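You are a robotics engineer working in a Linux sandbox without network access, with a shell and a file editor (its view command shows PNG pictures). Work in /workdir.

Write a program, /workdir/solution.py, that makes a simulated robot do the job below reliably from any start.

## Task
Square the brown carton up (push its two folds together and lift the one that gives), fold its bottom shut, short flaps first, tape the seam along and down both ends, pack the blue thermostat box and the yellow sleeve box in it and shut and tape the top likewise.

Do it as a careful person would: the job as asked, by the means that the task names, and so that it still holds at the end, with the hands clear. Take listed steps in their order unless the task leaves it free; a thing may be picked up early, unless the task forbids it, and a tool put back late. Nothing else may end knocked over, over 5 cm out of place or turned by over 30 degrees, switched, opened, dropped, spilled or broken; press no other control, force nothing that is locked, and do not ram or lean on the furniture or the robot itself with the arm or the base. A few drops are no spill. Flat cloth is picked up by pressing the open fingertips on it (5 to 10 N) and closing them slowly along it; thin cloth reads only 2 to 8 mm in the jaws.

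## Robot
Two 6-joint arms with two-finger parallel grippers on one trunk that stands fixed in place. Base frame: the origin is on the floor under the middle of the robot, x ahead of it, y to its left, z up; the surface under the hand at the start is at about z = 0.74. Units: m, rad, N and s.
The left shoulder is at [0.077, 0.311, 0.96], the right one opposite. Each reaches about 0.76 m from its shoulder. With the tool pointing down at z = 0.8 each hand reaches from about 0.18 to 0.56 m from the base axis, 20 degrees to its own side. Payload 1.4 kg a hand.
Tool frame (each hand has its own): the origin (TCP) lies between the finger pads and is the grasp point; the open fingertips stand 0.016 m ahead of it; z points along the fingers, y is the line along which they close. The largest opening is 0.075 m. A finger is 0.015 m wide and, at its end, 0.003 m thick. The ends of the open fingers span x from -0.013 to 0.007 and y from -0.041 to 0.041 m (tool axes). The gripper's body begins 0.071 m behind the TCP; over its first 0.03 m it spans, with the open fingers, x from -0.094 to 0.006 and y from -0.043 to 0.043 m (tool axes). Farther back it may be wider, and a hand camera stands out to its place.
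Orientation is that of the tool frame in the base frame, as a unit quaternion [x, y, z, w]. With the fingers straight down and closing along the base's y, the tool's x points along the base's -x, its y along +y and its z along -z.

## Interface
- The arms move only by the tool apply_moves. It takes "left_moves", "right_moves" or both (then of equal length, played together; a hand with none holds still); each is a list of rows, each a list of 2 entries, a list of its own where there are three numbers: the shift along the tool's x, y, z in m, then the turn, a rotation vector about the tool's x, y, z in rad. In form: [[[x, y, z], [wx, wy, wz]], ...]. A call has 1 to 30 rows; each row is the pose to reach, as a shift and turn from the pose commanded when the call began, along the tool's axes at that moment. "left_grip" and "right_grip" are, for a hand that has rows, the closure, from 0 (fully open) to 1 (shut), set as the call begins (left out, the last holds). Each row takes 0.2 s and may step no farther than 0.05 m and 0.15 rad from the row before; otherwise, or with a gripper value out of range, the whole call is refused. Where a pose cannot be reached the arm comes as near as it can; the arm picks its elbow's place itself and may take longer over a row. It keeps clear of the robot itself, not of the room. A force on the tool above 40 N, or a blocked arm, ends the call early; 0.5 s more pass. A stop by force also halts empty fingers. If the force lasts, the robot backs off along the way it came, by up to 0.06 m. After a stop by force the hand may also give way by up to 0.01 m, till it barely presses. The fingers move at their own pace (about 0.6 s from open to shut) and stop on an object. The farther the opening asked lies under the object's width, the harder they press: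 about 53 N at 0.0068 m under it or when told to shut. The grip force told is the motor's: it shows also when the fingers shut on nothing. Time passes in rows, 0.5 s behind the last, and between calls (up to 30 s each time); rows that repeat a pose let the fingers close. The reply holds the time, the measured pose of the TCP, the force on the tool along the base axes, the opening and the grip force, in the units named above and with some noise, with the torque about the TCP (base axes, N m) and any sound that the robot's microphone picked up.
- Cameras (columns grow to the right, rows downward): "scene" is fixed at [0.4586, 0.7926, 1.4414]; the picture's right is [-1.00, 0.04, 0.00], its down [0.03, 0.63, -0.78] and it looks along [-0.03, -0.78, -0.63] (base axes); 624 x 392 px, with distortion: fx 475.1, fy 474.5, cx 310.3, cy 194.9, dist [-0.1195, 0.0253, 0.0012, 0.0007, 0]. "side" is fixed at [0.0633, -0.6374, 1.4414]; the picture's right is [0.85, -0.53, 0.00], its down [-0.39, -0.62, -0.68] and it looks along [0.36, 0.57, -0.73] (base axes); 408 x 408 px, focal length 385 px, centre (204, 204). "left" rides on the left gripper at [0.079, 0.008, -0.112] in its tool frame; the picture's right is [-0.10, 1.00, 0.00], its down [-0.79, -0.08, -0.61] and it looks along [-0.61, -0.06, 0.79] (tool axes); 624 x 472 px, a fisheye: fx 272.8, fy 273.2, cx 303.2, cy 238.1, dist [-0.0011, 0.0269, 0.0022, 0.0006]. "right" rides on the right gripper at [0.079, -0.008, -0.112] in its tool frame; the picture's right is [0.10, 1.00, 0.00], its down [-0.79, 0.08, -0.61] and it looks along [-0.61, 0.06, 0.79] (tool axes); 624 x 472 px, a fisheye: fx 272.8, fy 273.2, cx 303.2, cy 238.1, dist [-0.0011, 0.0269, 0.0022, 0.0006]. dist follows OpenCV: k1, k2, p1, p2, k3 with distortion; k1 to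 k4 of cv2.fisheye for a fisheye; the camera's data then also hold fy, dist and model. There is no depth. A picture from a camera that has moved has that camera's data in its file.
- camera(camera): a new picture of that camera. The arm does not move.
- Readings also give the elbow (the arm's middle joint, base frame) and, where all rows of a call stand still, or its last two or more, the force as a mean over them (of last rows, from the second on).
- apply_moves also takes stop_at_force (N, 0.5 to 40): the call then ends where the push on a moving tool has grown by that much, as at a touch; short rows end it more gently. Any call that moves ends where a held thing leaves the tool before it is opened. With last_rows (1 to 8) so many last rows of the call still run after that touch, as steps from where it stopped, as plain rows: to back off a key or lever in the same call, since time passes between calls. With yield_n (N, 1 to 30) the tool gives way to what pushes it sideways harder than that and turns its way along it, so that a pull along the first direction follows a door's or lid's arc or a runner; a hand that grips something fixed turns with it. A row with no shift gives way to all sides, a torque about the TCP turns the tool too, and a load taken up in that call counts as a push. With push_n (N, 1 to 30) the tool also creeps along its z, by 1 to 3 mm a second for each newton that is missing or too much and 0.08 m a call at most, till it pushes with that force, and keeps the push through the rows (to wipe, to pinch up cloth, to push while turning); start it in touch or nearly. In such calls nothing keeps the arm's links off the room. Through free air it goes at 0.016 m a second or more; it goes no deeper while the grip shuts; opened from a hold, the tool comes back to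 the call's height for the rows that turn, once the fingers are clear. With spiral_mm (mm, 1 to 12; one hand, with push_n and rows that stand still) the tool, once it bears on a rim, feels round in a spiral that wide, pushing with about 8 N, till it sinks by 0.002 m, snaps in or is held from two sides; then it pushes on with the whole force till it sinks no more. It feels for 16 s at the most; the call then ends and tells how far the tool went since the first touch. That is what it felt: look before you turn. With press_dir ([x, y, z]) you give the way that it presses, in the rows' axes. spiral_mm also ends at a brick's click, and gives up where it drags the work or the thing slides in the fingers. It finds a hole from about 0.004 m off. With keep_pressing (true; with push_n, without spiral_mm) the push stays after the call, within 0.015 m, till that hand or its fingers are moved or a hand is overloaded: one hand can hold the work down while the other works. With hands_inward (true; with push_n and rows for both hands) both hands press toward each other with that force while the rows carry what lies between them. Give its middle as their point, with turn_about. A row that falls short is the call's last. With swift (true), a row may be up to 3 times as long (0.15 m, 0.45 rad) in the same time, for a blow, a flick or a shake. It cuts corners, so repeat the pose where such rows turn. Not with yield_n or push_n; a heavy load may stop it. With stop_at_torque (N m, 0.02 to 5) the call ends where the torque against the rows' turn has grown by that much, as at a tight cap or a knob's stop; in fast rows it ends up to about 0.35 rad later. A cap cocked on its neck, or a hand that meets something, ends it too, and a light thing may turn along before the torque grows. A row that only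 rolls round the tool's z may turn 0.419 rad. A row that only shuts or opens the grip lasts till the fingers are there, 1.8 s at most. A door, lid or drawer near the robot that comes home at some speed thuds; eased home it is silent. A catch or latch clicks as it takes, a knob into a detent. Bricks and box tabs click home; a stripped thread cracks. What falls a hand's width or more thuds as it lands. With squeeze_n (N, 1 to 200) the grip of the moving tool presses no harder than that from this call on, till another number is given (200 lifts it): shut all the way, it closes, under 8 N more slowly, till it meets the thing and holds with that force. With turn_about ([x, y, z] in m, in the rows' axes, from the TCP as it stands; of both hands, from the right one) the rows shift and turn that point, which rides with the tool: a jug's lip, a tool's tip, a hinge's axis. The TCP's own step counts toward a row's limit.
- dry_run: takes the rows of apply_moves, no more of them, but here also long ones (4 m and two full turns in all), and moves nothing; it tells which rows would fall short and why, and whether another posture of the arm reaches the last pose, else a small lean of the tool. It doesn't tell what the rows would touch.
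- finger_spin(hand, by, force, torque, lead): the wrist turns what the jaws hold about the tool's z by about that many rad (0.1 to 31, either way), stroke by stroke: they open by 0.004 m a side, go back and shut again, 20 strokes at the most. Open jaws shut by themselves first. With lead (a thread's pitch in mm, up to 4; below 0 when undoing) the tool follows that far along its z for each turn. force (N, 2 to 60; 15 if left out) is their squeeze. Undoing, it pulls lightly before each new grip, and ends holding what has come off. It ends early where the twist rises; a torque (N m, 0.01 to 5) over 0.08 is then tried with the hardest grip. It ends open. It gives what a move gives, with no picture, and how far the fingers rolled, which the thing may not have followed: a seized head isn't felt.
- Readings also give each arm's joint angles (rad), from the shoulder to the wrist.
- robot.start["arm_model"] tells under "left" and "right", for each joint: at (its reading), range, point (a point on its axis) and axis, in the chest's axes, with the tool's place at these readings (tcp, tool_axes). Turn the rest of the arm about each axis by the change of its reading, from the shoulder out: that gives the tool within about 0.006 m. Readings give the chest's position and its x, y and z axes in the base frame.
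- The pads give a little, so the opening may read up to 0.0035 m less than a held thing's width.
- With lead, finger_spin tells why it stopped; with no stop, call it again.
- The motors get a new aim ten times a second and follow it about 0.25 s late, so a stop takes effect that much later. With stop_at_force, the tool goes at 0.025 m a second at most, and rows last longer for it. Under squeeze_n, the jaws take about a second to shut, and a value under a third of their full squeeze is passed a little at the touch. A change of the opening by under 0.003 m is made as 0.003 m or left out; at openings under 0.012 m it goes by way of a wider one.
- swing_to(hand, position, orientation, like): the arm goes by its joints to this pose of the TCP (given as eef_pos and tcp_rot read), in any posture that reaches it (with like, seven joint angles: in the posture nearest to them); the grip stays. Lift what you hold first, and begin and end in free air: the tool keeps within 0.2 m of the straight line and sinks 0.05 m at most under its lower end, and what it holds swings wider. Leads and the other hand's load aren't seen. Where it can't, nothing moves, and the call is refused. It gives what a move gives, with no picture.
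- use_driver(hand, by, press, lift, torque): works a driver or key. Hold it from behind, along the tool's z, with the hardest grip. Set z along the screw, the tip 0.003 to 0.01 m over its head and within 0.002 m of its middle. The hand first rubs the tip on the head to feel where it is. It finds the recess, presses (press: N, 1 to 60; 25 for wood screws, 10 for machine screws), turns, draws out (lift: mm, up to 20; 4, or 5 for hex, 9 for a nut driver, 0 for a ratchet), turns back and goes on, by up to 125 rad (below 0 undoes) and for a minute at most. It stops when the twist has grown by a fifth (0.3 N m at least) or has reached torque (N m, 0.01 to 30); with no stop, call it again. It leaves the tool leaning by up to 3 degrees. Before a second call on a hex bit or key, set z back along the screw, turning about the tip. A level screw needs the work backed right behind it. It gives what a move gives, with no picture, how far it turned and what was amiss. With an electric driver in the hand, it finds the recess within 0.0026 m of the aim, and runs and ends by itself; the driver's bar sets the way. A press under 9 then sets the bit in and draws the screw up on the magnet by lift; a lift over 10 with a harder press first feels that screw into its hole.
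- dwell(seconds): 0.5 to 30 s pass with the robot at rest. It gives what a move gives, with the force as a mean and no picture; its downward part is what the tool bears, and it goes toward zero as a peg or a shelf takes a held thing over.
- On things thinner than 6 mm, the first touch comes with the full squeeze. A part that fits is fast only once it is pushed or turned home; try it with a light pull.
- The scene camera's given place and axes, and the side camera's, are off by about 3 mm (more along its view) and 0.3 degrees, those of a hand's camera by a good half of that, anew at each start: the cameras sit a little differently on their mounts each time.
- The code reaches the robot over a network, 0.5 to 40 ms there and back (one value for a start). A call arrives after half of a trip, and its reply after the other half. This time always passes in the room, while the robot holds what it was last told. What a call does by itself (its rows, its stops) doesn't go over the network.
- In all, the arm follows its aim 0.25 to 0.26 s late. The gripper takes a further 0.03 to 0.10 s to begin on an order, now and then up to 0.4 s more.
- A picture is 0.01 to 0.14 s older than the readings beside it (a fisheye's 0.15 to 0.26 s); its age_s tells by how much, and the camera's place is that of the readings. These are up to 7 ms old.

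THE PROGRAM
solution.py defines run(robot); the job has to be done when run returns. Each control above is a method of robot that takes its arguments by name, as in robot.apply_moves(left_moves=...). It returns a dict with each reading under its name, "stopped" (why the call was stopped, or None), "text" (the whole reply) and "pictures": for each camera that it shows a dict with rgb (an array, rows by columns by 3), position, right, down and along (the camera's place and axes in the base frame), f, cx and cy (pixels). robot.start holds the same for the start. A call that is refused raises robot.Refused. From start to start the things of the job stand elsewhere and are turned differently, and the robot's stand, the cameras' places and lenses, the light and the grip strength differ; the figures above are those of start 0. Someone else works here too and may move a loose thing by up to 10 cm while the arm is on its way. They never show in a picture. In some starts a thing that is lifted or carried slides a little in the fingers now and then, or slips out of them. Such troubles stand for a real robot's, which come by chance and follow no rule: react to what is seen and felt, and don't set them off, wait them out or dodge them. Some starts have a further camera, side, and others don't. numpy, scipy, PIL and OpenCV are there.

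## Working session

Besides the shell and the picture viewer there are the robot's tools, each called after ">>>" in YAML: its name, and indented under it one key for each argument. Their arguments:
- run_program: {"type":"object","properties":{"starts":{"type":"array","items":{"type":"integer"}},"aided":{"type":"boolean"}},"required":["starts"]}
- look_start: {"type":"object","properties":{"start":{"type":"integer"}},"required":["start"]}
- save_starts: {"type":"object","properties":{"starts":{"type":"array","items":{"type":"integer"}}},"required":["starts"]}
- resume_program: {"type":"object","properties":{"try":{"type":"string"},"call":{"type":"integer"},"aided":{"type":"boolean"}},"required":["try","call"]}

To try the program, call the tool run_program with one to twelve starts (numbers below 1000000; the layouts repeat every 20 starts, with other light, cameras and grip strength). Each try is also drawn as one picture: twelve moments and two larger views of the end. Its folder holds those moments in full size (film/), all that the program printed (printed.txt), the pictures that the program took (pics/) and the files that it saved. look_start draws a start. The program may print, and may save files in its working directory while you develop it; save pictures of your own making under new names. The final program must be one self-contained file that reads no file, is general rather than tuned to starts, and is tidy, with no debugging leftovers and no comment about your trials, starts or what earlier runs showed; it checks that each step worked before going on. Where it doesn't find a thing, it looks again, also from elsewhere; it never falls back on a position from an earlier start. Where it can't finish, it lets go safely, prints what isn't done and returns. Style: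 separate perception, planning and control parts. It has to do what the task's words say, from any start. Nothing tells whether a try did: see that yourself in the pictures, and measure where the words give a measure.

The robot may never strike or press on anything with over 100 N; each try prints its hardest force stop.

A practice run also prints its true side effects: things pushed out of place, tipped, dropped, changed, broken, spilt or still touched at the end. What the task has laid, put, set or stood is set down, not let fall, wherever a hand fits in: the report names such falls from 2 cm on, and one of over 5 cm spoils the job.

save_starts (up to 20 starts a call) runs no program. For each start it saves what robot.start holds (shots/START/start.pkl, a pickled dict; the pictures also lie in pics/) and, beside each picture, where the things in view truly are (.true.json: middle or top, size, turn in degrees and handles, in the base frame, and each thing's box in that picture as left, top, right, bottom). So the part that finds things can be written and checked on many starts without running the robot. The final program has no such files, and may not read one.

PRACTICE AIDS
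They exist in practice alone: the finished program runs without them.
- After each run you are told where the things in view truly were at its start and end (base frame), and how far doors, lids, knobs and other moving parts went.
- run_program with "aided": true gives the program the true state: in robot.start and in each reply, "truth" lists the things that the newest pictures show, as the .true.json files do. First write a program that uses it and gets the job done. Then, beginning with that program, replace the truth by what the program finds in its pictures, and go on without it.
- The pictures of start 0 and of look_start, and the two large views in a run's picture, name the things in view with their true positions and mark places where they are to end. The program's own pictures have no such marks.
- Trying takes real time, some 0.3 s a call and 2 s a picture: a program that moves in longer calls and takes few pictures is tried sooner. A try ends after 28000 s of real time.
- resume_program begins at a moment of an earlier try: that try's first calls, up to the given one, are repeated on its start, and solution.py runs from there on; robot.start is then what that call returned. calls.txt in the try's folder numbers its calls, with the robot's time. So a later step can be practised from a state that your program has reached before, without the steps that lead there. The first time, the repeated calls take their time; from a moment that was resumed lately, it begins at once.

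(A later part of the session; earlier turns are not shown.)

```bash
cd /workdir; cat src/c_see.py src/d_plan.py
```

```text
# ---------------------------------------------------------------------------------------------
# Perception
# ---------------------------------------------------------------------------------------------

def ramp(value, low, high):
    return np.clip((value - low) / (high - low), 0, 1)


def smooth(image, sigma):
    return cv2.GaussianBlur(image, (0, 0), sigma)


def lookup(image, uv):
    """An image's values at pixel positions (..., 2), interpolated; 0 outside of it."""
    flat = np.asarray(uv, np.float32).reshape(-1, 2)
    count = len(flat)
    flat = np.pad(flat, ((0, -count % 256 + 256), (0, 0))).reshape(-1, 256, 2)
    values = cv2.remap(image, flat, None, cv2.INTER_LINEAR)
    return values.ravel()[:count].reshape(np.shape(uv)[:-1])


def cast(origin, rays, blocks):
    """How far each ray runs to the first block; infinity where it meets none."""
    reach = np.full(rays.shape[:-1], np.inf)
    for block in blocks:
        local = rays @ block.pose.R + 1e-12
        middle = ((block.pose.p - origin) @ block.pose.R) / local
        half = block.half / np.abs(local)
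        enter, leave = (middle - half).max(axis=-1), (middle + half).min(axis=-1)
        reach = np.where((enter < leave) & (enter > 0), np.minimum(reach, enter), reach)
    return reach


FINGER_HULL = np.array([
    (x, y, z) for x, thickness, z in ((0.007, 0.003, 0.016), (-0.01, 0.003, 0.016),
                                      (0.007, 0.02, -0.03), (0.007, 0.032, -0.06),
                                      (0.007, 0.032, -0.075), (-0.094, 0.032, -0.055))
    for y in (0, thickness)])
HOUSING_HULL = np.array([(x, y, z) for x in (0.012, -0.094) for y in (-0.05, 0.05)
                         for z in (-0.066, -0.11, -0.2)])


class Picture:
    """A picture with its lens, the camera's pose and how well that is known (m, degrees).

    'spheres' (centres, radii) and 'screens' (blocks) are what may stand in the way of the view.
    """

    def __init__(self, name, data, camera, doubt, spheres):
        self.name, self.camera, self.doubt = name, camera, doubt
        self.spheres, self.screens = spheres, []
        self.data = data #dev
        self.fisheye = data.get("model") == "fisheye"
        self.focal = np.array([data["f"], data.get("fy") or data["f"]], float)
        self.middle = np.array([data["cx"], data["cy"]], float)
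        self.dist = np.zeros(5) if data.get("dist") is None else np.array(data["dist"], float)
        self.rgb = smooth(np.asarray(data["rgb"], np.float32), 0.6)
        rows, columns = np.indices(self.rgb.shape[:2])
        self.usable = np.ones(rows.shape, np.float32)
        if self.fisheye:
            self.usable[np.hypot(columns - self.middle[0], rows - self.middle[1]) > 305] = 0
        self.maps = {}
        self._balance()

    def _balance(self):
        """Colour as warmth (red over blue) and greenness, both nought for the picture's greys."""
        r, g, b = np.log(np.moveaxis(self.rgb, -1, 0) + 4)
        warm, green = r - b, g - (r + b) / 2
        self.light = self.rgb.max(axis=-1)
        grey = (np.abs(warm) < 0.25) & (np.abs(green) < 0.06) & (np.abs(self.light - 140) < 100)
        if grey.sum() > 2000:
            warm, green = warm - np.median(warm[grey]), green - np.median(green[grey])
        self.warm, self.green = warm, green

    def hide(self, points, border=5):
        """Marks the outline round these points as not to be used."""
        outline = cv2.convexHull(self.project(points).round().astype(np.int32))
        cv2.fillConvexPoly(self.usable, outline, 0)
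        cv2.polylines(self.usable, [outline], True, 0, 2 * border)

    def hide_gripper(self, tool, opening):
        self.hide(tool @ HOUSING_HULL)
        for side in (1, -1):
            self.hide(tool @ ((FINGER_HULL + Y * opening / 2) * [1, side, 1]))

    def project(self, points, camera=None):
        camera = camera or self.camera
        x, y, z = np.moveaxis((points - camera.p) @ camera.R, -1, 0)
        k = self.dist
        if self.fisheye:
            radius = np.hypot(x, y) + 1e-12
            angle = np.minimum(np.arctan2(radius, z), 1.6)
            scale = angle * np.polyval([*k[3::-1], 1], angle ** 2) / radius
            return self.middle + self.focal * np.stack([x * scale, y * scale], axis=-1)
        x, y = x / np.maximum(z, 1e-3), y / np.maximum(z, 1e-3)
        return self.middle + self.focal * self._distort(np.stack([x, y], axis=-1))

    def _distort(self, xy):
        k, (x, y) = self.dist, np.moveaxis(xy, -1, 0)
        r2 = np.minimum(x * x + y * y, 1.2)
        gain = 1 + r2 * (k[0] + r2 * (k[1] + r2 * k[4]))
        return np.stack([x * gain + 2 * k[2] * x * y + k[3] * (r2 + 2 * x * x),
                         y * gain + k[2] * (r2 + 2 * y * y) + 2 * k[3] * x * y], axis=-1)

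    def rays(self, uv, camera=None):
        seen = (np.asarray(uv, float) - self.middle) / self.focal
        if self.fisheye:
            angle = radius = np.linalg.norm(seen, axis=-1, keepdims=True) + 1e-12
            for _ in range(6):
                angle = radius / np.polyval([*self.dist[3::-1], 1], angle ** 2)
            local = np.concatenate([seen / radius * np.sin(angle), np.cos(angle)], axis=-1)
        else:
            xy = seen
            for _ in range(8):
                xy = xy + seen - self._distort(xy)
            local = unit(np.concatenate([xy, np.ones_like(xy[..., :1])], axis=-1))
        return local @ (camera or self.camera).R.T

    def clear_view(self, points, camera=None):
        """Whether these points are in the picture with nothing before them."""
        camera = camera or self.camera
        distance = np.linalg.norm(points - camera.p, axis=-1)
        rays = unit(points - camera.p)
        clear = lookup(self.usable, self.project(points, camera)) > 0.99
        clear &= cast(camera.p, rays, [SHELF, MAST] + self.screens) > distance
        centres, radii = self.spheres[0] - camera.p, self.spheres[1] + 0.008
        along = rays @ centres.T
        hit = ((centres ** 2).sum(axis=-1) - along ** 2 < radii ** 2) & (along > 0)
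        return clear & ~(hit & (along < distance[..., None] + radii)).any(axis=-1)

    def on_level(self, uv, height):
        """Where the rays through these pixels meet a level plane, 2 m away at the most."""
        rays = self.rays(uv)
        drop = np.maximum(self.camera.p[2] - height, 0.05)
        return self.camera.p + rays * np.minimum(drop / np.maximum(-rays[..., 2], 1e-3), 2)[..., None]

    def evidence(self, colour):
        """For each pixel 1 if it has the colour, -1 if not, 0 if it shows something known."""
        rows, columns = np.indices(self.usable.shape)[:, 2::4, 2::4]
        clear = self.clear_view(self.on_level(np.stack([columns, rows], axis=-1), TABLE))
        return (2 * self.map(colour) - 1) * cv2.resize(np.float32(clear), self.usable.shape[::-1])

    def map(self, colour):
        """For each pixel, how much it looks like this colour, from 0 to 1."""
        if colour not in self.maps:
            self.maps[colour] = COLOURS[colour](self).astype(np.float32)
        return self.maps[colour]


def card_colour(p):
    return ramp(p.warm, 0.17, 0.37) * ramp(np.abs(p.green - 0.045), 0.2, 0.12)


def red_colour(p):
    return ramp(-p.green, 0.1, 0.26) * ramp(p.warm, 0.15, 0.3)


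def tape_colour(p):
    return ramp(p.warm, 0.66, 0.86) * ramp(p.green, 0.0, 0.07)


def filled(colour):
    """A colour map with the white labels inside its patches filled in."""
    mask = cv2.dilate((colour > 0.5).astype(np.uint8), np.ones((3, 3)))
    hulls = np.zeros_like(mask)
    for contour in cv2.findContours(mask, cv2.RETR_EXTERNAL, cv2.CHAIN_APPROX_SIMPLE)[0]:
        cv2.fillConvexPoly(hulls, cv2.convexHull(contour), 1)
    return np.maximum(colour, cv2.erode(hulls, np.ones((3, 3))))


def blue_colour(p):
    return filled(ramp(-p.warm, 0.18, 0.45) * ramp(np.abs(p.green), 0.25, 0.15) * (p.light > 30))


def yellow_colour(p):
    return filled(ramp(p.warm, 0.18, 0.45) * ramp(p.green / np.maximum(p.warm, 0.3), 0.2, 0.27))


COLOURS = {"card": card_colour, "red": red_colour, "tape": tape_colour, "blue": blue_colour,
           "yellow": yellow_colour}
EDGE_SPACING = 7.0


def outline(picture, camera, blocks):
    """Samples of the blocks' common outline: block numbers, points in the blocks' own frames,
    and the directions, square to the line of sight, that lead out of the outline."""
    numbers, spots, outward = [], [], []
    for number, block in enumerate(blocks):
        eye = block.pose.inv() @ camera.p
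        for axis in range(3):
            i, j = (axis + 1) % 3, (axis + 2) % 3
            for a, b in ((1, 1), (1, -1), (-1, 1), (-1, -1)):
                if (a * eye[i] > block.half[i]) == (b * eye[j] > block.half[j]):
                    continue
                middle, along = np.zeros(3), np.eye(3)[axis]
                middle[[i, j]] = a * block.half[i], b * block.half[j]
                ends = unit([middle - eye + along * block.half[axis] * s for s in (1, -1)])
                count = int(np.linalg.norm(ends[0] - ends[1]) * picture.focal[0] / EDGE_SPACING)
                normal = unit(np.cross(along, middle - eye))
                normal = block.pose.R @ normal * np.sign(normal @ middle)
                for share in (np.arange(count) + 0.5) / max(count, 1):
                    numbers.append(number)
                    spots.append(middle + along * block.half[axis] * (2 * share - 1))
                    outward.append(normal)
    numbers, spots = np.array(numbers, int), np.reshape(spots, (-1, 3))
    outward = np.reshape(outward, (-1, 3))
    points = place_spots(blocks, numbers, spots)
    keep = picture.clear_view(points, camera)
    for pixels in (0.2, 3.0):
        beside = unit(points - camera.p) + outward * pixels / picture.focal[0]
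        keep &= np.isinf(cast(camera.p, beside, blocks))
    return numbers[keep], spots[keep], outward[keep]


def place_spots(blocks, numbers, spots):
    origins = np.array([block.pose.p for block in blocks])[numbers]
    rotations = np.array([block.pose.R for block in blocks])[numbers]
    return origins + np.einsum("nij,nj->ni", rotations, spots)


def find_edges(picture, camera, colour, points, outward, reach):
    """Looks along the outward directions for where the colour ends. Returns the normals, in the
    camera's frame, of the planes of sight through the edges, and which of them were found."""
    depth = 4
    steps = np.arange(-reach - depth, reach + depth + 1) / picture.focal[0]
    sight = unit(points - camera.p)
    uv = picture.project(camera.p + sight[:, None] + outward[:, None] * steps[:, None], camera)
    profile, usable = lookup(picture.map(colour), uv), lookup(picture.usable, uv) > 0.99
    windows = np.lib.stride_tricks.sliding_window_view(profile, 2 * depth + 1, axis=1)
    whole = np.lib.stride_tricks.sliding_window_view(usable, 2 * depth + 1, axis=1).all(axis=-1)
    drop = (windows[..., :depth].mean(axis=-1) - windows[..., depth + 1:].mean(axis=-1)) * whole
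    offsets = np.arange(-reach, reach + 1)
    best = np.argmax(drop - 0.25 * np.abs(offsets) / reach, axis=1)
    rows = np.arange(len(best))
    window = windows[rows, best]
    inner, outer = window[:, :2].mean(axis=1), window[:, -2:].mean(axis=1)
    share = np.clip((window - outer[:, None]) / np.maximum(inner - outer, 0.2)[:, None], 0, 1)
    angle = (offsets[best] + share.sum(axis=1) - depth - 0.5) / picture.focal[0]
    return unit(outward - sight * angle[:, None]) @ camera.R, drop[rows, best] > 0.5


class Fit:
    """Fits a thing's outline to pictures. 'doubts' names the measures that may change, and by how
    much; each camera may shift within its own doubt.

    Afterward: thing, cameras, errors (of the measures), for each picture the edge samples that are
    'seen' and that 'match' an edge of the thing's colour, and the 'quality', their ratio over all.
    """

    EDGE_NOISE = 2.5
    further_doubts = ()

    def __init__(self, thing, doubts, pictures, reaches=(16, 10, 6, 4)):
        self.guess, self.names, self.pictures = thing, list(doubts), pictures
        self.scale = np.concatenate([list(doubts.values()), self.further_doubts]
                                    + [np.repeat(p.doubt, 3) for p in pictures])
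        state = np.zeros(len(self.scale))
        for reach in reaches:
            edges = self._measure(state, reach)
            state = self._solve(state, edges, reach)
        self.thing, self.cameras = self._thing(state), self._cameras(state)
        errors = np.sqrt(np.diag(np.linalg.inv(self.information))) * self.scale
        self.errors = dict(zip(self.names, errors))
        misses = self._misses(self.thing.blocks(), self.cameras, edges)
        self.match = np.array([(np.abs(miss) < 2.5).sum() for miss in misses])
        self.quality = self.match.sum() / max(self.seen.sum(), 1)

    def _thing(self, state):
        return self.guess.but(**{name: getattr(self.guess, name) + change
                                 for name, change in zip(self.names, state * self.scale)})

    def _mounted_cameras(self, further):
        return [picture.camera for picture in self.pictures]

    def _cameras(self, state):
        further, shifts = np.split((state * self.scale)[len(self.names):],
                                   [len(self.further_doubts)])
        return [nudged(camera, shift)
                for camera, shift in zip(self._mounted_cameras(further), shifts.reshape(-1, 6))]

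    def _measure(self, state, reach):
        blocks, edges, seen = self._thing(state).blocks(), [], []
        for picture, camera in zip(self.pictures, self._cameras(state)):
            numbers, spots, outward = outline(picture, camera, blocks)
            points = place_spots(blocks, numbers, spots)
            planes, found = find_edges(picture, camera, self.guess.colour, points, outward, reach)
            edges.append((numbers[found], spots[found], planes[found]))
            seen.append(len(found))
        self.seen = np.array(seen)
        return edges

    def _misses(self, blocks, cameras, edges):
        """For each picture, how many pixels each sample lies off its edge."""
        return [(unit(place_spots(blocks, numbers, spots) - camera.p) @ camera.R * planes).sum(axis=1)
                * picture.focal[0]
                for picture, camera, (numbers, spots, planes) in zip(self.pictures, cameras, edges)]

    def _solve(self, state, edges, reach):
        blocks, cameras = self._thing(state).blocks(), self._cameras(state)
        misses, slopes = np.concatenate(self._misses(blocks, cameras, edges)), []
        for k, varied in enumerate(state + np.eye(len(state)) * 0.01):
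            scene = (self._thing(varied).blocks(), cameras) if k < len(self.names) else (
                blocks, self._cameras(varied))
            slopes.append((np.concatenate(self._misses(*scene, edges)) - misses) / 0.01)
        slopes, change = np.array(slopes), np.zeros(len(state))
        for width in np.geomspace(2 * reach, max(reach / 3, 1.5), 8):
            weights = 1 / (1 + ((misses + change @ slopes) / width) ** 2) ** 2
            weighted = slopes * weights / self.EDGE_NOISE ** 2
            self.information = weighted @ slopes.T + np.eye(len(state))
            change = -np.linalg.solve(self.information, weighted @ misses + state)
        return state + change


class Calibration(Fit):
    """A fit that also finds one arm's errors, from its camera's pictures in several postures.
    Afterward 'arm' is the arm as it truly stands."""

    further_doubts = ARM_DOUBTS

    def __init__(self, hand, thing, doubts, pictures):
        self.hand = hand
        super().__init__(thing, doubts, pictures, (44, 30, 18, 10, 6, 4))

    def _mounted_cameras(self, further):
        self.arm = Arm(self.hand, further)
        return [self.arm.camera(p.joints, p.mount) if p.name == self.hand else p.camera
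                for p in self.pictures]


def search(thing, pictures, distance=np.inf, turn=180.0):
    """Finds where on the table, within a distance and a turn of its present place, the thing best
    covers pixels of its colour. Returns it and the share of its probes that agree, per picture."""
    points, signs = thing.probes()
    maps = [picture.evidence(thing.colour) for picture in pictures]
    rng = np.random.default_rng(0)

    def offsets(yaws):
        return points @ np.swapaxes(rz(yaws), -1, -2) + Z * TABLE

    def allowed(places):
        x, y, yaw = places.T
        return places[(np.hypot(x - thing.x, y - thing.y) <= distance) & (np.abs(x - 0.52) < 0.36)
                      & (np.abs(y + 0.2) < 0.62) & (np.abs(wrap(yaw - thing.yaw)) <= turn)]

    def agreement(places):
        world = offsets(places[:, 2]) + (places * [1, 1, 0])[:, None]
        return np.array([(lookup(evidence, picture.project(world)) * signs).mean(axis=1)
                         for picture, evidence in zip(pictures, maps)])

    places = [np.array([[thing.x, thing.y, thing.yaw]])]
    for picture, evidence in zip(pictures, maps):
        pixels = np.argwhere(evidence > 0.3)[:, ::-1]
        if len(pixels):
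            yaws = thing.yaw + rng.uniform(-turn, turn, 8000)
            probes = offsets(yaws)[np.arange(len(yaws)), rng.choice(np.flatnonzero(signs > 0), 8000)]
            spots = picture.on_level(rng.choice(pixels, len(yaws)), probes[:, 2]) - probes
            places.append(allowed(np.column_stack([spots[:, :2], yaws]))[:700])
    places = np.vstack(places)
    for spread in (1, 0.6, 0.3, 0.15):
        best = places[np.argsort(-agreement(places).sum(axis=0))[:int(60 * spread)]]
        scatter = rng.normal(size=(500, 3)) * spread * [0.015, 0.015, 8]
        places = np.vstack([best, allowed(rng.choice(best, 500) + scatter)])
    scores = agreement(places)
    best = np.argmax(scores.sum(axis=0))
    return thing.but(**dict(zip(("x", "y", "yaw"), places[best]))), scores[:, best]


# ---------------------------------------------------------------------------------------------
# Planning
# ---------------------------------------------------------------------------------------------

WANTED_GAP = 0.025


class Room:
    """What one arm has to keep clear of: the table, the robot, blocks and the other arm."""

    def __init__(self, arm, tool_spheres, blocks, other_arm=None):
        self.arm, self.tool_spheres = arm, tool_spheres
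        self.blocks, self.other_arm = blocks, other_arm

    def gap(self, q, table=TABLE):
        """The least distance to anything, for arrays of joint angles."""
        centres, radii = self.arm.spheres(q, self.tool_spheres)
        gap = centres[..., 2] - table
        for block in self.blocks + [SHELF, MAST]:
            gap = np.minimum(gap, block.distance(centres))
        if self.other_arm is not None:
            others, sizes = self.other_arm
            squares = ((centres ** 2).sum(axis=-1)[..., None] + (others ** 2).sum(axis=-1)
                       - 2 * centres @ others.T)
            gap = np.minimum(gap, (np.sqrt(np.maximum(squares, 0)) - sizes).min(axis=-1))
        return (gap - radii).min(axis=-1)


def ease(rooms, ways):
    """How easily the arms take their poses, stage by stage: the least of all gaps (the fingers may
    touch the table) and joint margins, of which 0.1 rad counts as 0.01 m."""
    worst, bulks = np.inf, []
    for hand, way in ways.items():
        room = rooms[hand]
        q = np.array([room.arm.joints(pose) for pose in way])
        worst = min(worst, 0.1 * room.arm.margin(q).min(), room.gap(q, TABLE - 0.025).min())
        bulks.append(room.arm.spheres(q, room.tool_spheres))
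    if len(bulks) == 2:
        (a, a_radii), (b, b_radii) = bulks
        apart = np.linalg.norm(a[:, :, None] - b[:, None], axis=-1)
        worst = min(worst, (apart - a_radii[:, None] - b_radii).min())
    return worst


def choose(options, rate, what, enough=0.02, least=0.0):
    """The first option that rates high enough, or else the best."""
    best, best_rating = None, least
    for option in options:
        rating = rate(option)
        if rating > best_rating:
            best, best_rating = option, rating
        if rating >= enough:
            break
    if best is None:
        raise Trouble(f"the arms have no room to {what}")
    log("choose", what, best if isinstance(best, tuple) and np.isscalar(best[0]) else "", round(best_rating, 3)) #dev
    return best


def sample_routes(knots, count):
    """Evenly spread joint angles (routes, count, 6) along routes (routes, knots, 6)."""
    legs = np.abs(np.diff(knots, axis=1)).max(axis=-1) + 1e-6
    marks = np.cumsum(legs, axis=1) - legs
    along = np.linspace(0, 1, count)[None] * legs.sum(axis=1)[:, None]
    shares = np.clip((along[:, :, None] - marks[:, None]) / legs[:, None], 0, 1)
    return knots[:, :1] + shares @ np.diff(knots, axis=1)


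def find_route(room, start, goal):
    """Joint-space knots from start to goal that keep clear, as short as a random search finds."""
    rng = np.random.default_rng(0)
    ends = [(q, room.gap(q) - 0.003) for q in (start, goal)]

    def slack(knots, count):
        q = sample_routes(knots, count)
        needed = WANTED_GAP
        for end, gap in ends:
            needed = np.minimum(needed, gap + 0.03 * np.abs(q - end).max(axis=-1))
        return (room.gap(q) - needed).min(axis=1)

    best = np.array([start, goal])
    best_slack = slack(best[None], 60)[0]
    for vias, spread in ((1, 0.2), (1, 0.45), (2, 0.3), (2, 0.55), (3, 0.4), (3, 0.7), (3, 0.15)):
        if best_slack >= 0:
            return best
        middle = sample_routes(best[None], vias + 2)[0]
        knots = middle + spread * rng.normal(size=(200, vias + 2, 6)) * [0.7, 0.7, 0.7, 1, 1, 1]
        knots = np.clip(knots, JOINT_LOW + 0.15, JOINT_HIGH - 0.15)
        knots[:, 0], knots[:, -1] = start, goal
        knots = knots[np.argsort(np.linalg.norm(np.diff(knots, axis=1), axis=-1).sum(axis=1))]
        rough = slack(knots, 14)
        for k in np.argsort(-np.minimum(rough, 0), kind="stable")[:25]:
            fine = slack(knots[k:k + 1], 80)[0]
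            if fine > best_slack:
                best, best_slack = knots[k], fine
            if best_slack >= 0:
                break
    if best_slack < -0.012:
        raise Trouble(f"there is no clear way for the {room.arm.hand} arm")
    return best


def viewpoints(room, mount, target, near=0.2, far=0.42, steepness=35, gap=0.045):
    """Clear postures in which the hand's camera has the target in view, above its fingers.
    Returns their joint angles and the camera's places."""
    low, high = [-1.2, -0.6, 0.7, -1.2, 0.35, -1.85], [1.3, 1.5, 2.4, 1.35, 2.8, 1.85]
    q = np.random.default_rng(0).uniform(low, high, (70000, 6))
    tcp, tool = room.arm.links(q)[3]
    places = tcp + tool @ mount.p
    distance = np.linalg.norm(target - places, axis=1)
    sight = np.einsum("nij,ni->nj", tool @ mount.R, unit(target - places))
    good = ((distance > near) & (distance < far) & (sight[:, 2] > 0.8)
            & (places[:, 2] - target[2] > distance * sin(steepness))
            & (np.abs(sight[:, 0]) < 0.4) & (np.abs(sight[:, 1] + 0.3) < 0.17))
    q, places = q[good], places[good]
    clear = (room.gap(q) > gap) & np.isinf(cast(target, places - target, [SHELF]))
    if not clear.any():
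        raise Trouble(f"the {room.arm.hand} hand finds no place to look from")
    return q[clear], places[clear]


def spread_out(postures, start, count):
    """Some postures that differ much from each other, each followed by the nearest."""
    chosen = [postures[np.argmin(np.linalg.norm(postures - start, axis=1))]]
    while len(chosen) < count:
        apart = np.linalg.norm(postures[:, None] - chosen, axis=-1).min(axis=1)
        chosen.append(postures[np.argmax(apart)])
    tour = [start]
    while chosen:
        tour.append(chosen.pop(np.argmin(np.linalg.norm(chosen - tour[-1], axis=1))))
    return tour[1:]
```

```bash
cd /workdir; cat src/e_control.py src/f_cell.py src/g_steps.py
```

```text
# ---------------------------------------------------------------------------------------------
# Control
# ---------------------------------------------------------------------------------------------

class Stopped(Trouble):
    """A move ended early."""


class Press(Pose):
    """A pose in which the hand exerts a force at a point."""

    def __init__(self, pose, force, point):
        super().__init__(pose.p, pose.R)
        self.loads = [(np.array(force, float), np.array(point, float))]


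class Body:
    """Both arms. Poses that go in and out are true ones; 'aims' are what the robot is told, which
    allow for the arms' errors and for how far their soft joints yield to loads."""

    def __init__(self, robot):
        self.robot, self.arms = robot, dict(IDEAL)
        self._read(robot.start)
        self.aims = dict(self.readings)
        self.closure = {hand: 1 - self.opening[hand] / OPEN for hand in HANDS}
        self.carried = {hand: [] for hand in HANDS}
        self.adrift, self.heard = set(), ""

    def _read(self, reply):
        self.readings = {hand: Pose(reply[hand + "_eef_pos"],
                                    Rotation.from_quat(reply[hand + "_tcp_rot"]).as_matrix())
                         for hand in HANDS}
        self.q = {hand: np.delete(reply[hand + "_joint angles"], 2) for hand in HANDS}
        self.opening = {hand: reply[hand + "_gripper_width"] for hand in HANDS}

    def pose(self, hand):
        return self.arms[hand].tool(self.q[hand])

    def spheres(self, hand):
        return self.arms[hand].spheres(self.q[hand], hand_spheres(self.opening[hand]))

    def aim(self, hand, pose):
        arm = self.arms[hand]
        q = arm.joints(pose)
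        if arm.margin(q) < -0.03:
            log("reach", hand, pose.p, q) #dev
            raise Trouble(f"a pose is out of the {hand} arm's reach")
        loads = getattr(pose, "loads", []) + [(weight * Z, pose @ point)
                                              for weight, point in self.carried[hand]]
        if loads:
            q = q + arm.torques(q, loads) * (1 / MOTOR_STIFFNESS + arm.give)
        return IDEAL[hand].tool(np.clip(q, JOINT_LOW + 0.005, JOINT_HIGH - 0.005))

    def move(self, step=0.03, turn=7.0, rest=0, grip=None, options=None, **ways):
        """Moves one hand or both, in step with each other, through the poses given under their
        names; each row is at most 'step' and 'turn' long. 'rest' rows let the arms settle."""
        ways = {hand: [self.aim(hand, pose) for pose in way] for hand, way in ways.items()}
        rows, last = {hand: [] for hand in ways}, {hand: self.aims[hand] for hand in ways}
        for k in range(max(map(len, ways.values()))):
            goals = {hand: way[min(k, len(way) - 1)] for hand, way in ways.items()}
            lengths = np.array([last[hand].apart(goals[hand]) for hand in ways]) / [step, turn]
            count = int(lengths.max()) + 1
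            for hand in ways:
                rows[hand] += [last[hand].toward(goals[hand], (i + 1) / count) for i in range(count)]
            last = goals
        self._play({hand: rows[hand] + [last[hand]] * rest for hand in ways}, grip, options or {})

    def grip(self, hands, closure, squeeze=200, rows=4):
        """Sets the closure, from 0 (open) to 1 (shut), with the hands held still."""
        self._play({hand: [self.aims[hand]] * rows for hand in hands}, closure,
                   {"squeeze_n": squeeze})

    def relax(self, hand):
        """Stops a hand from straining against what it holds."""
        self.move(rest=1, **{hand: [self.pose(hand)]})

    def _play(self, rows, closure, options):
        for first in range(0, len(next(iter(rows.values()))), 30):
            order = dict(options)
            for hand, poses in rows.items():
                steps = [self.aims[hand].inv() @ pose for pose in poses[first:first + 30]]
                order[hand + "_moves"] = [[s.p.tolist(), to_rotvec(s.R).tolist()] for s in steps]
                if closure is not None:
                    order[hand + "_grip"] = self.closure[hand] = float(closure)
            try:
                reply = self.robot.apply_moves(**order)
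            except self.robot.Refused as refusal:
                raise Trouble(f"a move was refused: {refusal}") from refusal
            self._read(reply)
            self.heard += "".join(line for line in reply["text"].splitlines() if "heard" in line)
            self.aims.update({hand: poses[:first + 30][-1] for hand, poses in rows.items()})
            log_move(self, rows, reply) #dev
            if reply["stopped"] or "out of reach" in reply["text"]:
                self.aims.update({hand: self.readings[hand] for hand in rows})
                self.adrift.update(rows)
                raise Stopped(f"a move stopped: {reply['stopped'] or 'out of reach'}")

    def follow(self, hand, knots, grip=None, rest=3):
        """Runs through a joint-space route in free air."""
        count = int(np.abs(np.diff(knots, axis=0)).max(axis=1).sum() / 0.1) + 2
        way = [self.arms[hand].tool(q) for q in sample_routes(knots[None], count)[0][1:]]
        self.move(step=0.045, turn=8.3, rest=rest, grip=grip, **{hand: way})
        if hand in self.adrift and not self.carried[hand]:
            self.aims[hand] = self.readings[hand]
            self.adrift.discard(hand)


def camera_pose(data):
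    return Pose(data["position"], frame(data["along"], data["right"]))


class Eyes:
    """Takes pictures and knows where their cameras are."""

    def __init__(self, robot, body):
        self.robot, self.body = robot, body
        pictures = robot.start["pictures"]
        self.mounts = {hand: body.readings[hand].inv() @ camera_pose(pictures[hand])
                       for hand in HANDS}
        self.fixed = [name for name in pictures if name not in HANDS]

    def take(self, *names):
        return [self.develop(name, self.robot.camera(camera=name)["pictures"][name])
                for name in names]

    def develop(self, name, data):
        body = self.body
        spheres = [np.concatenate(part)
                   for part in zip(*[body.spheres(hand) for hand in HANDS if hand != name])]
        if name not in HANDS:
            return Picture(name, data, camera_pose(data), (0.003, 0.3), spheres)
        arm, mount = body.arms[name], self.mounts[name]
        q = IDEAL[name].joints(camera_pose(data) @ mount.inv())
        doubt = (0.005, 3.0) if arm is IDEAL[name] else (0.002, 0.4)
        picture = Picture(name, data, arm.camera(q, mount), doubt, spheres)
        picture.hide_gripper(arm.tool(q), body.opening[name])
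        picture.joints, picture.mount = q, mount
        return picture


PLACE = {"x": 0.02, "y": 0.02, "yaw": 8}
RESTS = {hand: Pose([0.27, 0.47 * SIDE[hand], 1.0], rz(35 * SIDE[hand]) @ DOWN) for hand in HANDS}


class Cell:
    """The robot and what it knows of the table: moves that keep clear, looks that keep track."""

    def __init__(self, robot):
        self.body = Body(robot)
        self.eyes = Eyes(robot, self.body)
        self.things = {}
        self.held = {hand: None for hand in HANDS}
        self.engaged = set()
        self.packed, self.gun_home = [], None
        self.unknown = [Block(Pose([0.55, -0.2, TABLE]), [0.8, 1.4, 0.12])]

    # Moving

    def obstacles(self, *ignored):
        return [block for name, thing in self.things.items() if name not in ignored
                for block in thing.solids()]

    def room(self, hand, ignored=(), opening=None, held=None, alone=False):
        body, held = self.body, held or self.held[hand]
        spheres = [hand_spheres(body.opening[hand] if opening is None else opening)]
        if held:
            spheres += [block.spheres() for block in held.but(origin=Pose()).solids()]
        return Room(body.arms[hand], np.vstack(spheres), self.unknown + self.obstacles(*ignored),
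                    None if alone else self.bulk(OTHER[hand]))

    def rooms(self, *ignored, opening=0.0):
        """For planning: each arm's room without the other arm."""
        return {hand: self.room(hand, ignored, opening, alone=True) for hand in HANDS}

    def bulk(self, hand):
        room = self.room(hand, alone=True)
        return room.arm.spheres(self.body.q[hand], room.tool_spheres)

    def travel(self, hand, goal, grip=None):
        """Takes a hand to a pose, or to joint angles, by a clear way."""
        body = self.body
        q = body.arms[hand].joints(goal) if isinstance(goal, Pose) else goal
        opening = None if grip is None else OPEN * (1 - grip)
        if Room(body.arms[hand], self.room(hand).tool_spheres, [],
                self.bulk(OTHER[hand])).gap(q, 0) < self.room(hand, alone=True).gap(q, 0).clip(max=0.012):
            self.rest(OTHER[hand])
        route = find_route(self.room(hand, opening=opening), body.q[hand], q)
        body.follow(hand, route, grip)

    def rest(self, *hands):
        for hand in hands:
            if hand not in self.engaged and self.body.pose(hand).apart(RESTS[hand])[0] > 0.02:
                q = self.body.arms[hand].joints(RESTS[hand])
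                self.body.follow(hand, find_route(self.room(hand), self.body.q[hand], q))

    def view(self, hand, target, towards=None, **limits):
        """A picture of a point from the hand's camera, from near a place or else from close by."""
        mount = self.eyes.mounts[hand]
        q, places = viewpoints(self.room(hand), mount, np.array(target), **limits)
        cost = 0.03 * np.linalg.norm(q - self.body.q[hand], axis=1)
        if towards is not None:
            cost += np.linalg.norm(places - towards, axis=1)
        self.travel(hand, q[np.argmin(cost)])
        return self.eyes.take(hand)

    # Looking

    def screen(self, pictures, name):
        """Tells the pictures what may hide the named thing."""
        blocks = self.obstacles(name)
        for hand, held in self.held.items():
            if held:
                blocks += held.but(origin=self.body.pose(hand)).solids()
        for picture in pictures:
            picture.screens = [block.grown(0.006) for block in blocks]

    def measure(self, guesses, doubts, pictures, distance=0.14, turn=40):
        """Fits the best of some guesses at a thing, from where they are or else from wherever they
        are found near there. Returns nothing unless the pictures show it well."""
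        self.screen(pictures, guesses[0].name)
        fits = []
        for searched, guess in product((False, True), guesses):
            if not fits or fits[-1].quality < 0.8:
                start = search(guess, pictures, distance, turn)[0] if searched else guess
                fits.append(Fit(start, doubts, pictures))
        fit = max(fits, key=lambda f: f.match.sum() * f.quality)
        log_fit(fit) #dev
        vague = max(fit.errors["x"], fit.errors["y"], 0.002 * fit.errors["yaw"]) > 0.004
        return None if vague or fit.quality < 0.55 else fit.thing

    def look(self, name, doubts=PLACE, hands=HANDS, others=()):
        """Brings a thing up to date, which may also have become one of the others. If need be,
        the hands go where they see it better."""
        guesses = [self.things[name], *others]
        found = self.measure(guesses, doubts, self.eyes.take("scene", *hands))
        self.things[name] = found or self.seek(guesses, doubts, hands)
        return self.things[name]

    def seek(self, guesses, doubts, hands=HANDS, distance=0.14, turn=40):
        """Looks for a thing from several sides until it is found."""
        middle = np.mean([block.pose.p for block in guesses[0].blocks()], axis=0)
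        free = [hand for hand in HANDS if not self.held[hand] and hand not in self.engaged]
        pictures = []
        for round_, azimuth in enumerate((100, 160, 60)):
            for hand in [hand for hand in hands if hand in free] or free:
                place = middle + 0.3 * heading(SIDE[hand] * azimuth, -50)
                pictures += self.view(hand, middle, place, far=0.5)
            found = self.measure(guesses, doubts, pictures + self.eyes.take(*self.eyes.fixed),
                                 distance * (1 + round_), min(turn * (1 + round_ / 2), 180))
            if found:
                return found
        raise Trouble(f"the {guesses[0].name} is not to be seen")

    def approach(self, name, doubts, stances, grip, hands=None):
        """Takes the hands to the poses that stances(thing) gives, and looks at the thing from
        there, over again until it is where it was expected."""
        for _ in range(4):
            expected = self.things[name]
            goals = stances(expected)
            for hand, goal in goals.items():
                self.travel(hand, goal, grip)
            thing = self.look(name, doubts, hands or tuple(goals))
            there = all(self.body.pose(hand).apart(goal)[0] < 0.02 for hand, goal in goals.items())
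            if there and thing.moved_from(expected) < 0.02:
                return thing
        raise Trouble(f"the {name} does not stay in its place")


# ---------------------------------------------------------------------------------------------
# The job: getting ready
# ---------------------------------------------------------------------------------------------

BOXES = {"yellow sleeve box": "yellow", "blue thermostat box": "blue"}
FLAT = Carton(lying=True, wall=2.0)


def survey(cell):
    """Finds the carton and the leaflet from the fixed cameras, with the arms aside if need be."""
    for attempt in range(3):
        pictures = cell.eyes.take(*cell.eyes.fixed, *HANDS[:2 * attempt])
        carton, scores = search(FLAT, pictures, turn=60)
        if scores.max() > 0.7:
            break
        if attempt == 0:
            cell.rest(*HANDS)
        else:
            cell.travel("right", Pose([0.3, -0.3, 1.05], ry(-25) @ DOWN))
    else:
        raise Trouble("the carton is not to be seen")
    cell.things["carton"] = carton
    find_leaflet(cell, pictures)


def find_leaflet(cell, pictures):
    cell.screen(pictures, "leaflet")
    leaflet, scores = search(Leaflet(), pictures, turn=45)
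    if scores.max() > 0.55:
        cell.things["leaflet"] = leaflet
        log("leaflet", leaflet.x, leaflet.y, leaflet.yaw, scores) #dev


def calibrate(cell):
    """Learns how each arm truly stands, by looking at the flat carton in several postures."""
    body, eyes, doubts = cell.body, cell.eyes, PLACE
    for hand in ("right", "left"):
        cell.rest(OTHER[hand])
        pictures = eyes.take(*eyes.fixed)
        carton = cell.measure([cell.things["carton"]], PLACE, pictures)
        if hand == "right" or (carton and carton.moved_from(cell.things["carton"]) > 0.015):
            cell.things["carton"], doubts = carton or cell.things["carton"], PLACE
        carton = cell.things["carton"]
        postures, _ = viewpoints(cell.room(hand), eyes.mounts[hand], carton.pose.p,
                                 far=0.45 if hand == "left" else 0.36, steepness=32)
        for q in spread_out(postures, body.q[hand], 5):
            cell.travel(hand, q)
            pictures += eyes.take(hand)
            pictures[-1].doubt = (0.0012, 0.2)
        pictures += eyes.take("scene")
        cell.screen(pictures, "carton")
        fit = Calibration(hand, carton, doubts, pictures)
        log_fit(fit); log("cal", hand, fit.arm.offsets / DEG, (fit.arm.base - IDEAL[hand].base) * 1e3, fit.arm.mount_error * [1e3, 1e3, 1e3, 1, 1, 1]) #dev
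        if fit.quality < 0.7 or (fit.match < 0.4 * fit.seen - 5).any():
            raise Trouble("the pictures of the carton do not agree")
        body.arms[hand], cell.things["carton"] = fit.arm, fit.thing
        doubts = {"x": 0.0005, "y": 0.0005, "yaw": 0.15}


def find_things(cell):
    """Finds the boxes and the tape gun. The calibrated cameras look where the fixed ones point."""
    cell.rest("right")
    pictures = cell.view("left", [0.46, 0.05, TABLE], [0.33, 0.15, 1.1], near=0.33, far=0.45)
    pictures += cell.view("right", [0.44, -0.6, TABLE], [0.33, -0.55, 1.05], near=0.3, far=0.42)
    pictures += cell.eyes.take(*cell.eyes.fixed)
    find_leaflet(cell, pictures)
    wanted = [(Box(name=name, colour=colour), 90) for name, colour in BOXES.items()]
    for thing, turn in wanted + [(Gun(), 180)]:
        cell.screen(pictures, thing.name)
        thing = search(thing, pictures, turn=turn)[0]
        hand = "left" if thing.y > -0.2 else "right"
        cell.things[thing.name] = (cell.measure([thing], PLACE, pictures)
                                   or cell.seek([thing], PLACE, (hand,), 0.4, turn))
    cell.unknown = []


# Boxes

BOX_SQUEEZE = 12
IN_HAND = {"x": 0.012, "y": 0.002, "z": 0.008, "yaw": 2, "pitch": 10}
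SLOTS = [(0.335, 0.205, 0), (0.5, 0.205, 0)]
HANDOVERS = list(product((0.42, 0.36), (0.0, -0.04), (0, 30, 60)))


def box_grasps(tilts=(0, -15, 15, -30, 30, -45), shifts=(0, -0.025, 0.025), leans=(0, -15, 15)):
    """Grasps across a box's width, the plainest first, as (turn, tilt, shift, lean)."""
    grasps = product((0, 180), tilts, shifts, leans)
    return sorted(grasps, key=lambda g: abs(g[1]) + 800 * abs(g[2]) + 5 * abs(g[3]))


def box_grasp(turn, tilt, shift, lean):
    """The tool's pose in the box's frame."""
    return Pose(R=rz(turn)) @ Pose([shift, 0, 0.027], rx(lean) @ ry(tilt) @ DOWN)


def pick_box(cell, hand, name, plan):
    """Grasps and lifts a box. plan(box) gives the grasp, which is returned."""
    body, chosen = cell.body, []

    def stances(box):
        chosen.append(plan(box))
        return {hand: (box.base @ box_grasp(*chosen[-1])).backed(0.03).raised(0.04)}

    box, grasp = cell.approach(name, PLACE, stances, grip=0), chosen[-1]
    pose = box.base @ box_grasp(*grasp)
    body.move(step=0.02, rest=2, **{hand: [pose.backed(0.03).raised(0.01), pose]})
    body.grip([hand], 1, BOX_SQUEEZE, rows=7)
    if abs(body.opening[hand] - BOX_SIZE[1]) > 0.008:
        body.grip([hand], 0)
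        body.move(**{hand: [pose.raised(0.08)]})
        raise Trouble(f"the {name} is not between the fingers")
    cell.held[hand] = cell.things.pop(name).but(origin=Pose()).at(box_grasp(*grasp[:3], 0).inv())
    body.carried[hand] = [(2.0, cell.held[hand].base.p)]
    body.move(step=0.015, rest=2, **{hand: [pose.raised(0.07)]})
    return grasp


def feel_and_look(cell, hand, doubts):
    """Checks that the hand still holds its thing, and measures how it sits in the fingers."""
    held, (picture,) = cell.held[hand], cell.eyes.take(hand)
    if cell.body.opening[hand] < 0.012:
        raise Trouble(f"the {held.name} has slipped out of the fingers")
    tool = cell.body.arms[hand].tool(picture.joints)
    picture.doubt = (0.001, 0.15)
    fit = Fit(held.but(origin=tool), doubts, [picture], (40, 24, 12, 6, 4))
    log_fit(fit) #dev
    if fit.quality > 0.5:
        cell.held[hand] = fit.thing.but(origin=Pose())
    return cell.held[hand]


def let_go(cell, hand, closure=0.0):
    """Opens the hand; its thing is then taken to stand where it is."""
    body, held = cell.body, cell.held[hand]
    thing = held.but(origin=Thing.origin).at(body.pose(hand) @ held.base)
    cell.things[held.name] = thing.but(z=0.0, pitch=0.0, roll=0.0)
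    cell.held[hand], body.carried[hand] = None, []
    body.grip([hand], closure)


def put_box(cell, hand, place):
    """Sets the box in the hand down with its base at a pose."""
    body = cell.body
    cell.travel(hand, place.raised(0.06) @ cell.held[hand].base.inv())
    pose = place.raised(0.001) @ feel_and_look(cell, hand, IN_HAND).base.inv()
    body.move(step=0.015, rest=2, **{hand: [pose.raised(0.03), pose]})
    let_go(cell, hand)
    body.move(rest=2, **{hand: [pose.backed(0.03).raised(0.01), pose.backed(0.03).raised(0.05)]})


def plan_box_move(cell, hand, box, spots):
    """A grasp and a place, at one of the spots (x, y, yaw), with which this hand can move it."""
    rooms = cell.rooms(box.name, opening=OPEN)
    spots = sorted(spots, key=lambda spot: abs(spot[0] - box.x) > 0.09)
    places = [on_table(x, y, yaw + turn) for x, y, yaw in spots for turn in (0, 180)]
    others = cell.obstacles(box.name)
    clear = [place for place in places if not any(
        block.distance(box.at(place).solids()[0].spheres()[:, :3]).min() < 0.03 for block in others)]

    def rate(place, grasp):
        pose = place @ box_grasp(*grasp)
        return ease(rooms, {hand: [pose, pose.backed(0.03).raised(0.05)]})

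    def best_place(grasp):
        ratings = [min(rate(place, grasp[:3] + (0,)), 0.015) for place in clear]
        return max(ratings, default=-1), ratings

    def rate_grasp(grasp):
        rating = rate(box.base, grasp)
        return min(rating, best_place(grasp)[0]) if rating > 0 else rating

    grasp = choose(box_grasps(), rate_grasp, f"move the {box.name}", 0.015, 0.004)
    return grasp, clear[np.argmax(best_place(grasp)[1])]


def move_box(cell, hand, name, spots):
    plans = []

    def plan(box):
        plans.append(plan_box_move(cell, hand, box, spots))
        return plans[-1][0]

    pick_box(cell, hand, name, plan)
    put_box(cell, hand, plans[-1][1])
    cell.look(name, hands=(hand,))


def can_move_box(cell, hand, name, spots):
    try:
        return bool(plan_box_move(cell, hand, cell.things[name], spots))
    except Trouble:
        return False


def in_slot(box):
    return abs(wrap(box.yaw, 180)) < 12 and any(np.hypot(box.x - x, box.y - y) < 0.02
                                                for x, y, _ in SLOTS)


def clear_the_table(cell):
    """Lines the boxes up on the left, out of the way. The right hand passes on a far one."""
    for _ in range(6):
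        waiting = sorted((name for name in BOXES if not in_slot(cell.things[name])),
                         key=lambda name: -cell.things[name].y)
        if not waiting:
            return
        ready = [name for name in waiting if can_move_box(cell, "left", name, SLOTS)]
        if ready:
            move_box(cell, "left", ready[0], SLOTS)
        else:
            move_box(cell, "right", waiting[-1], HANDOVERS)
            cell.rest("right")
    raise Trouble("the boxes do not stay where they are put")
```

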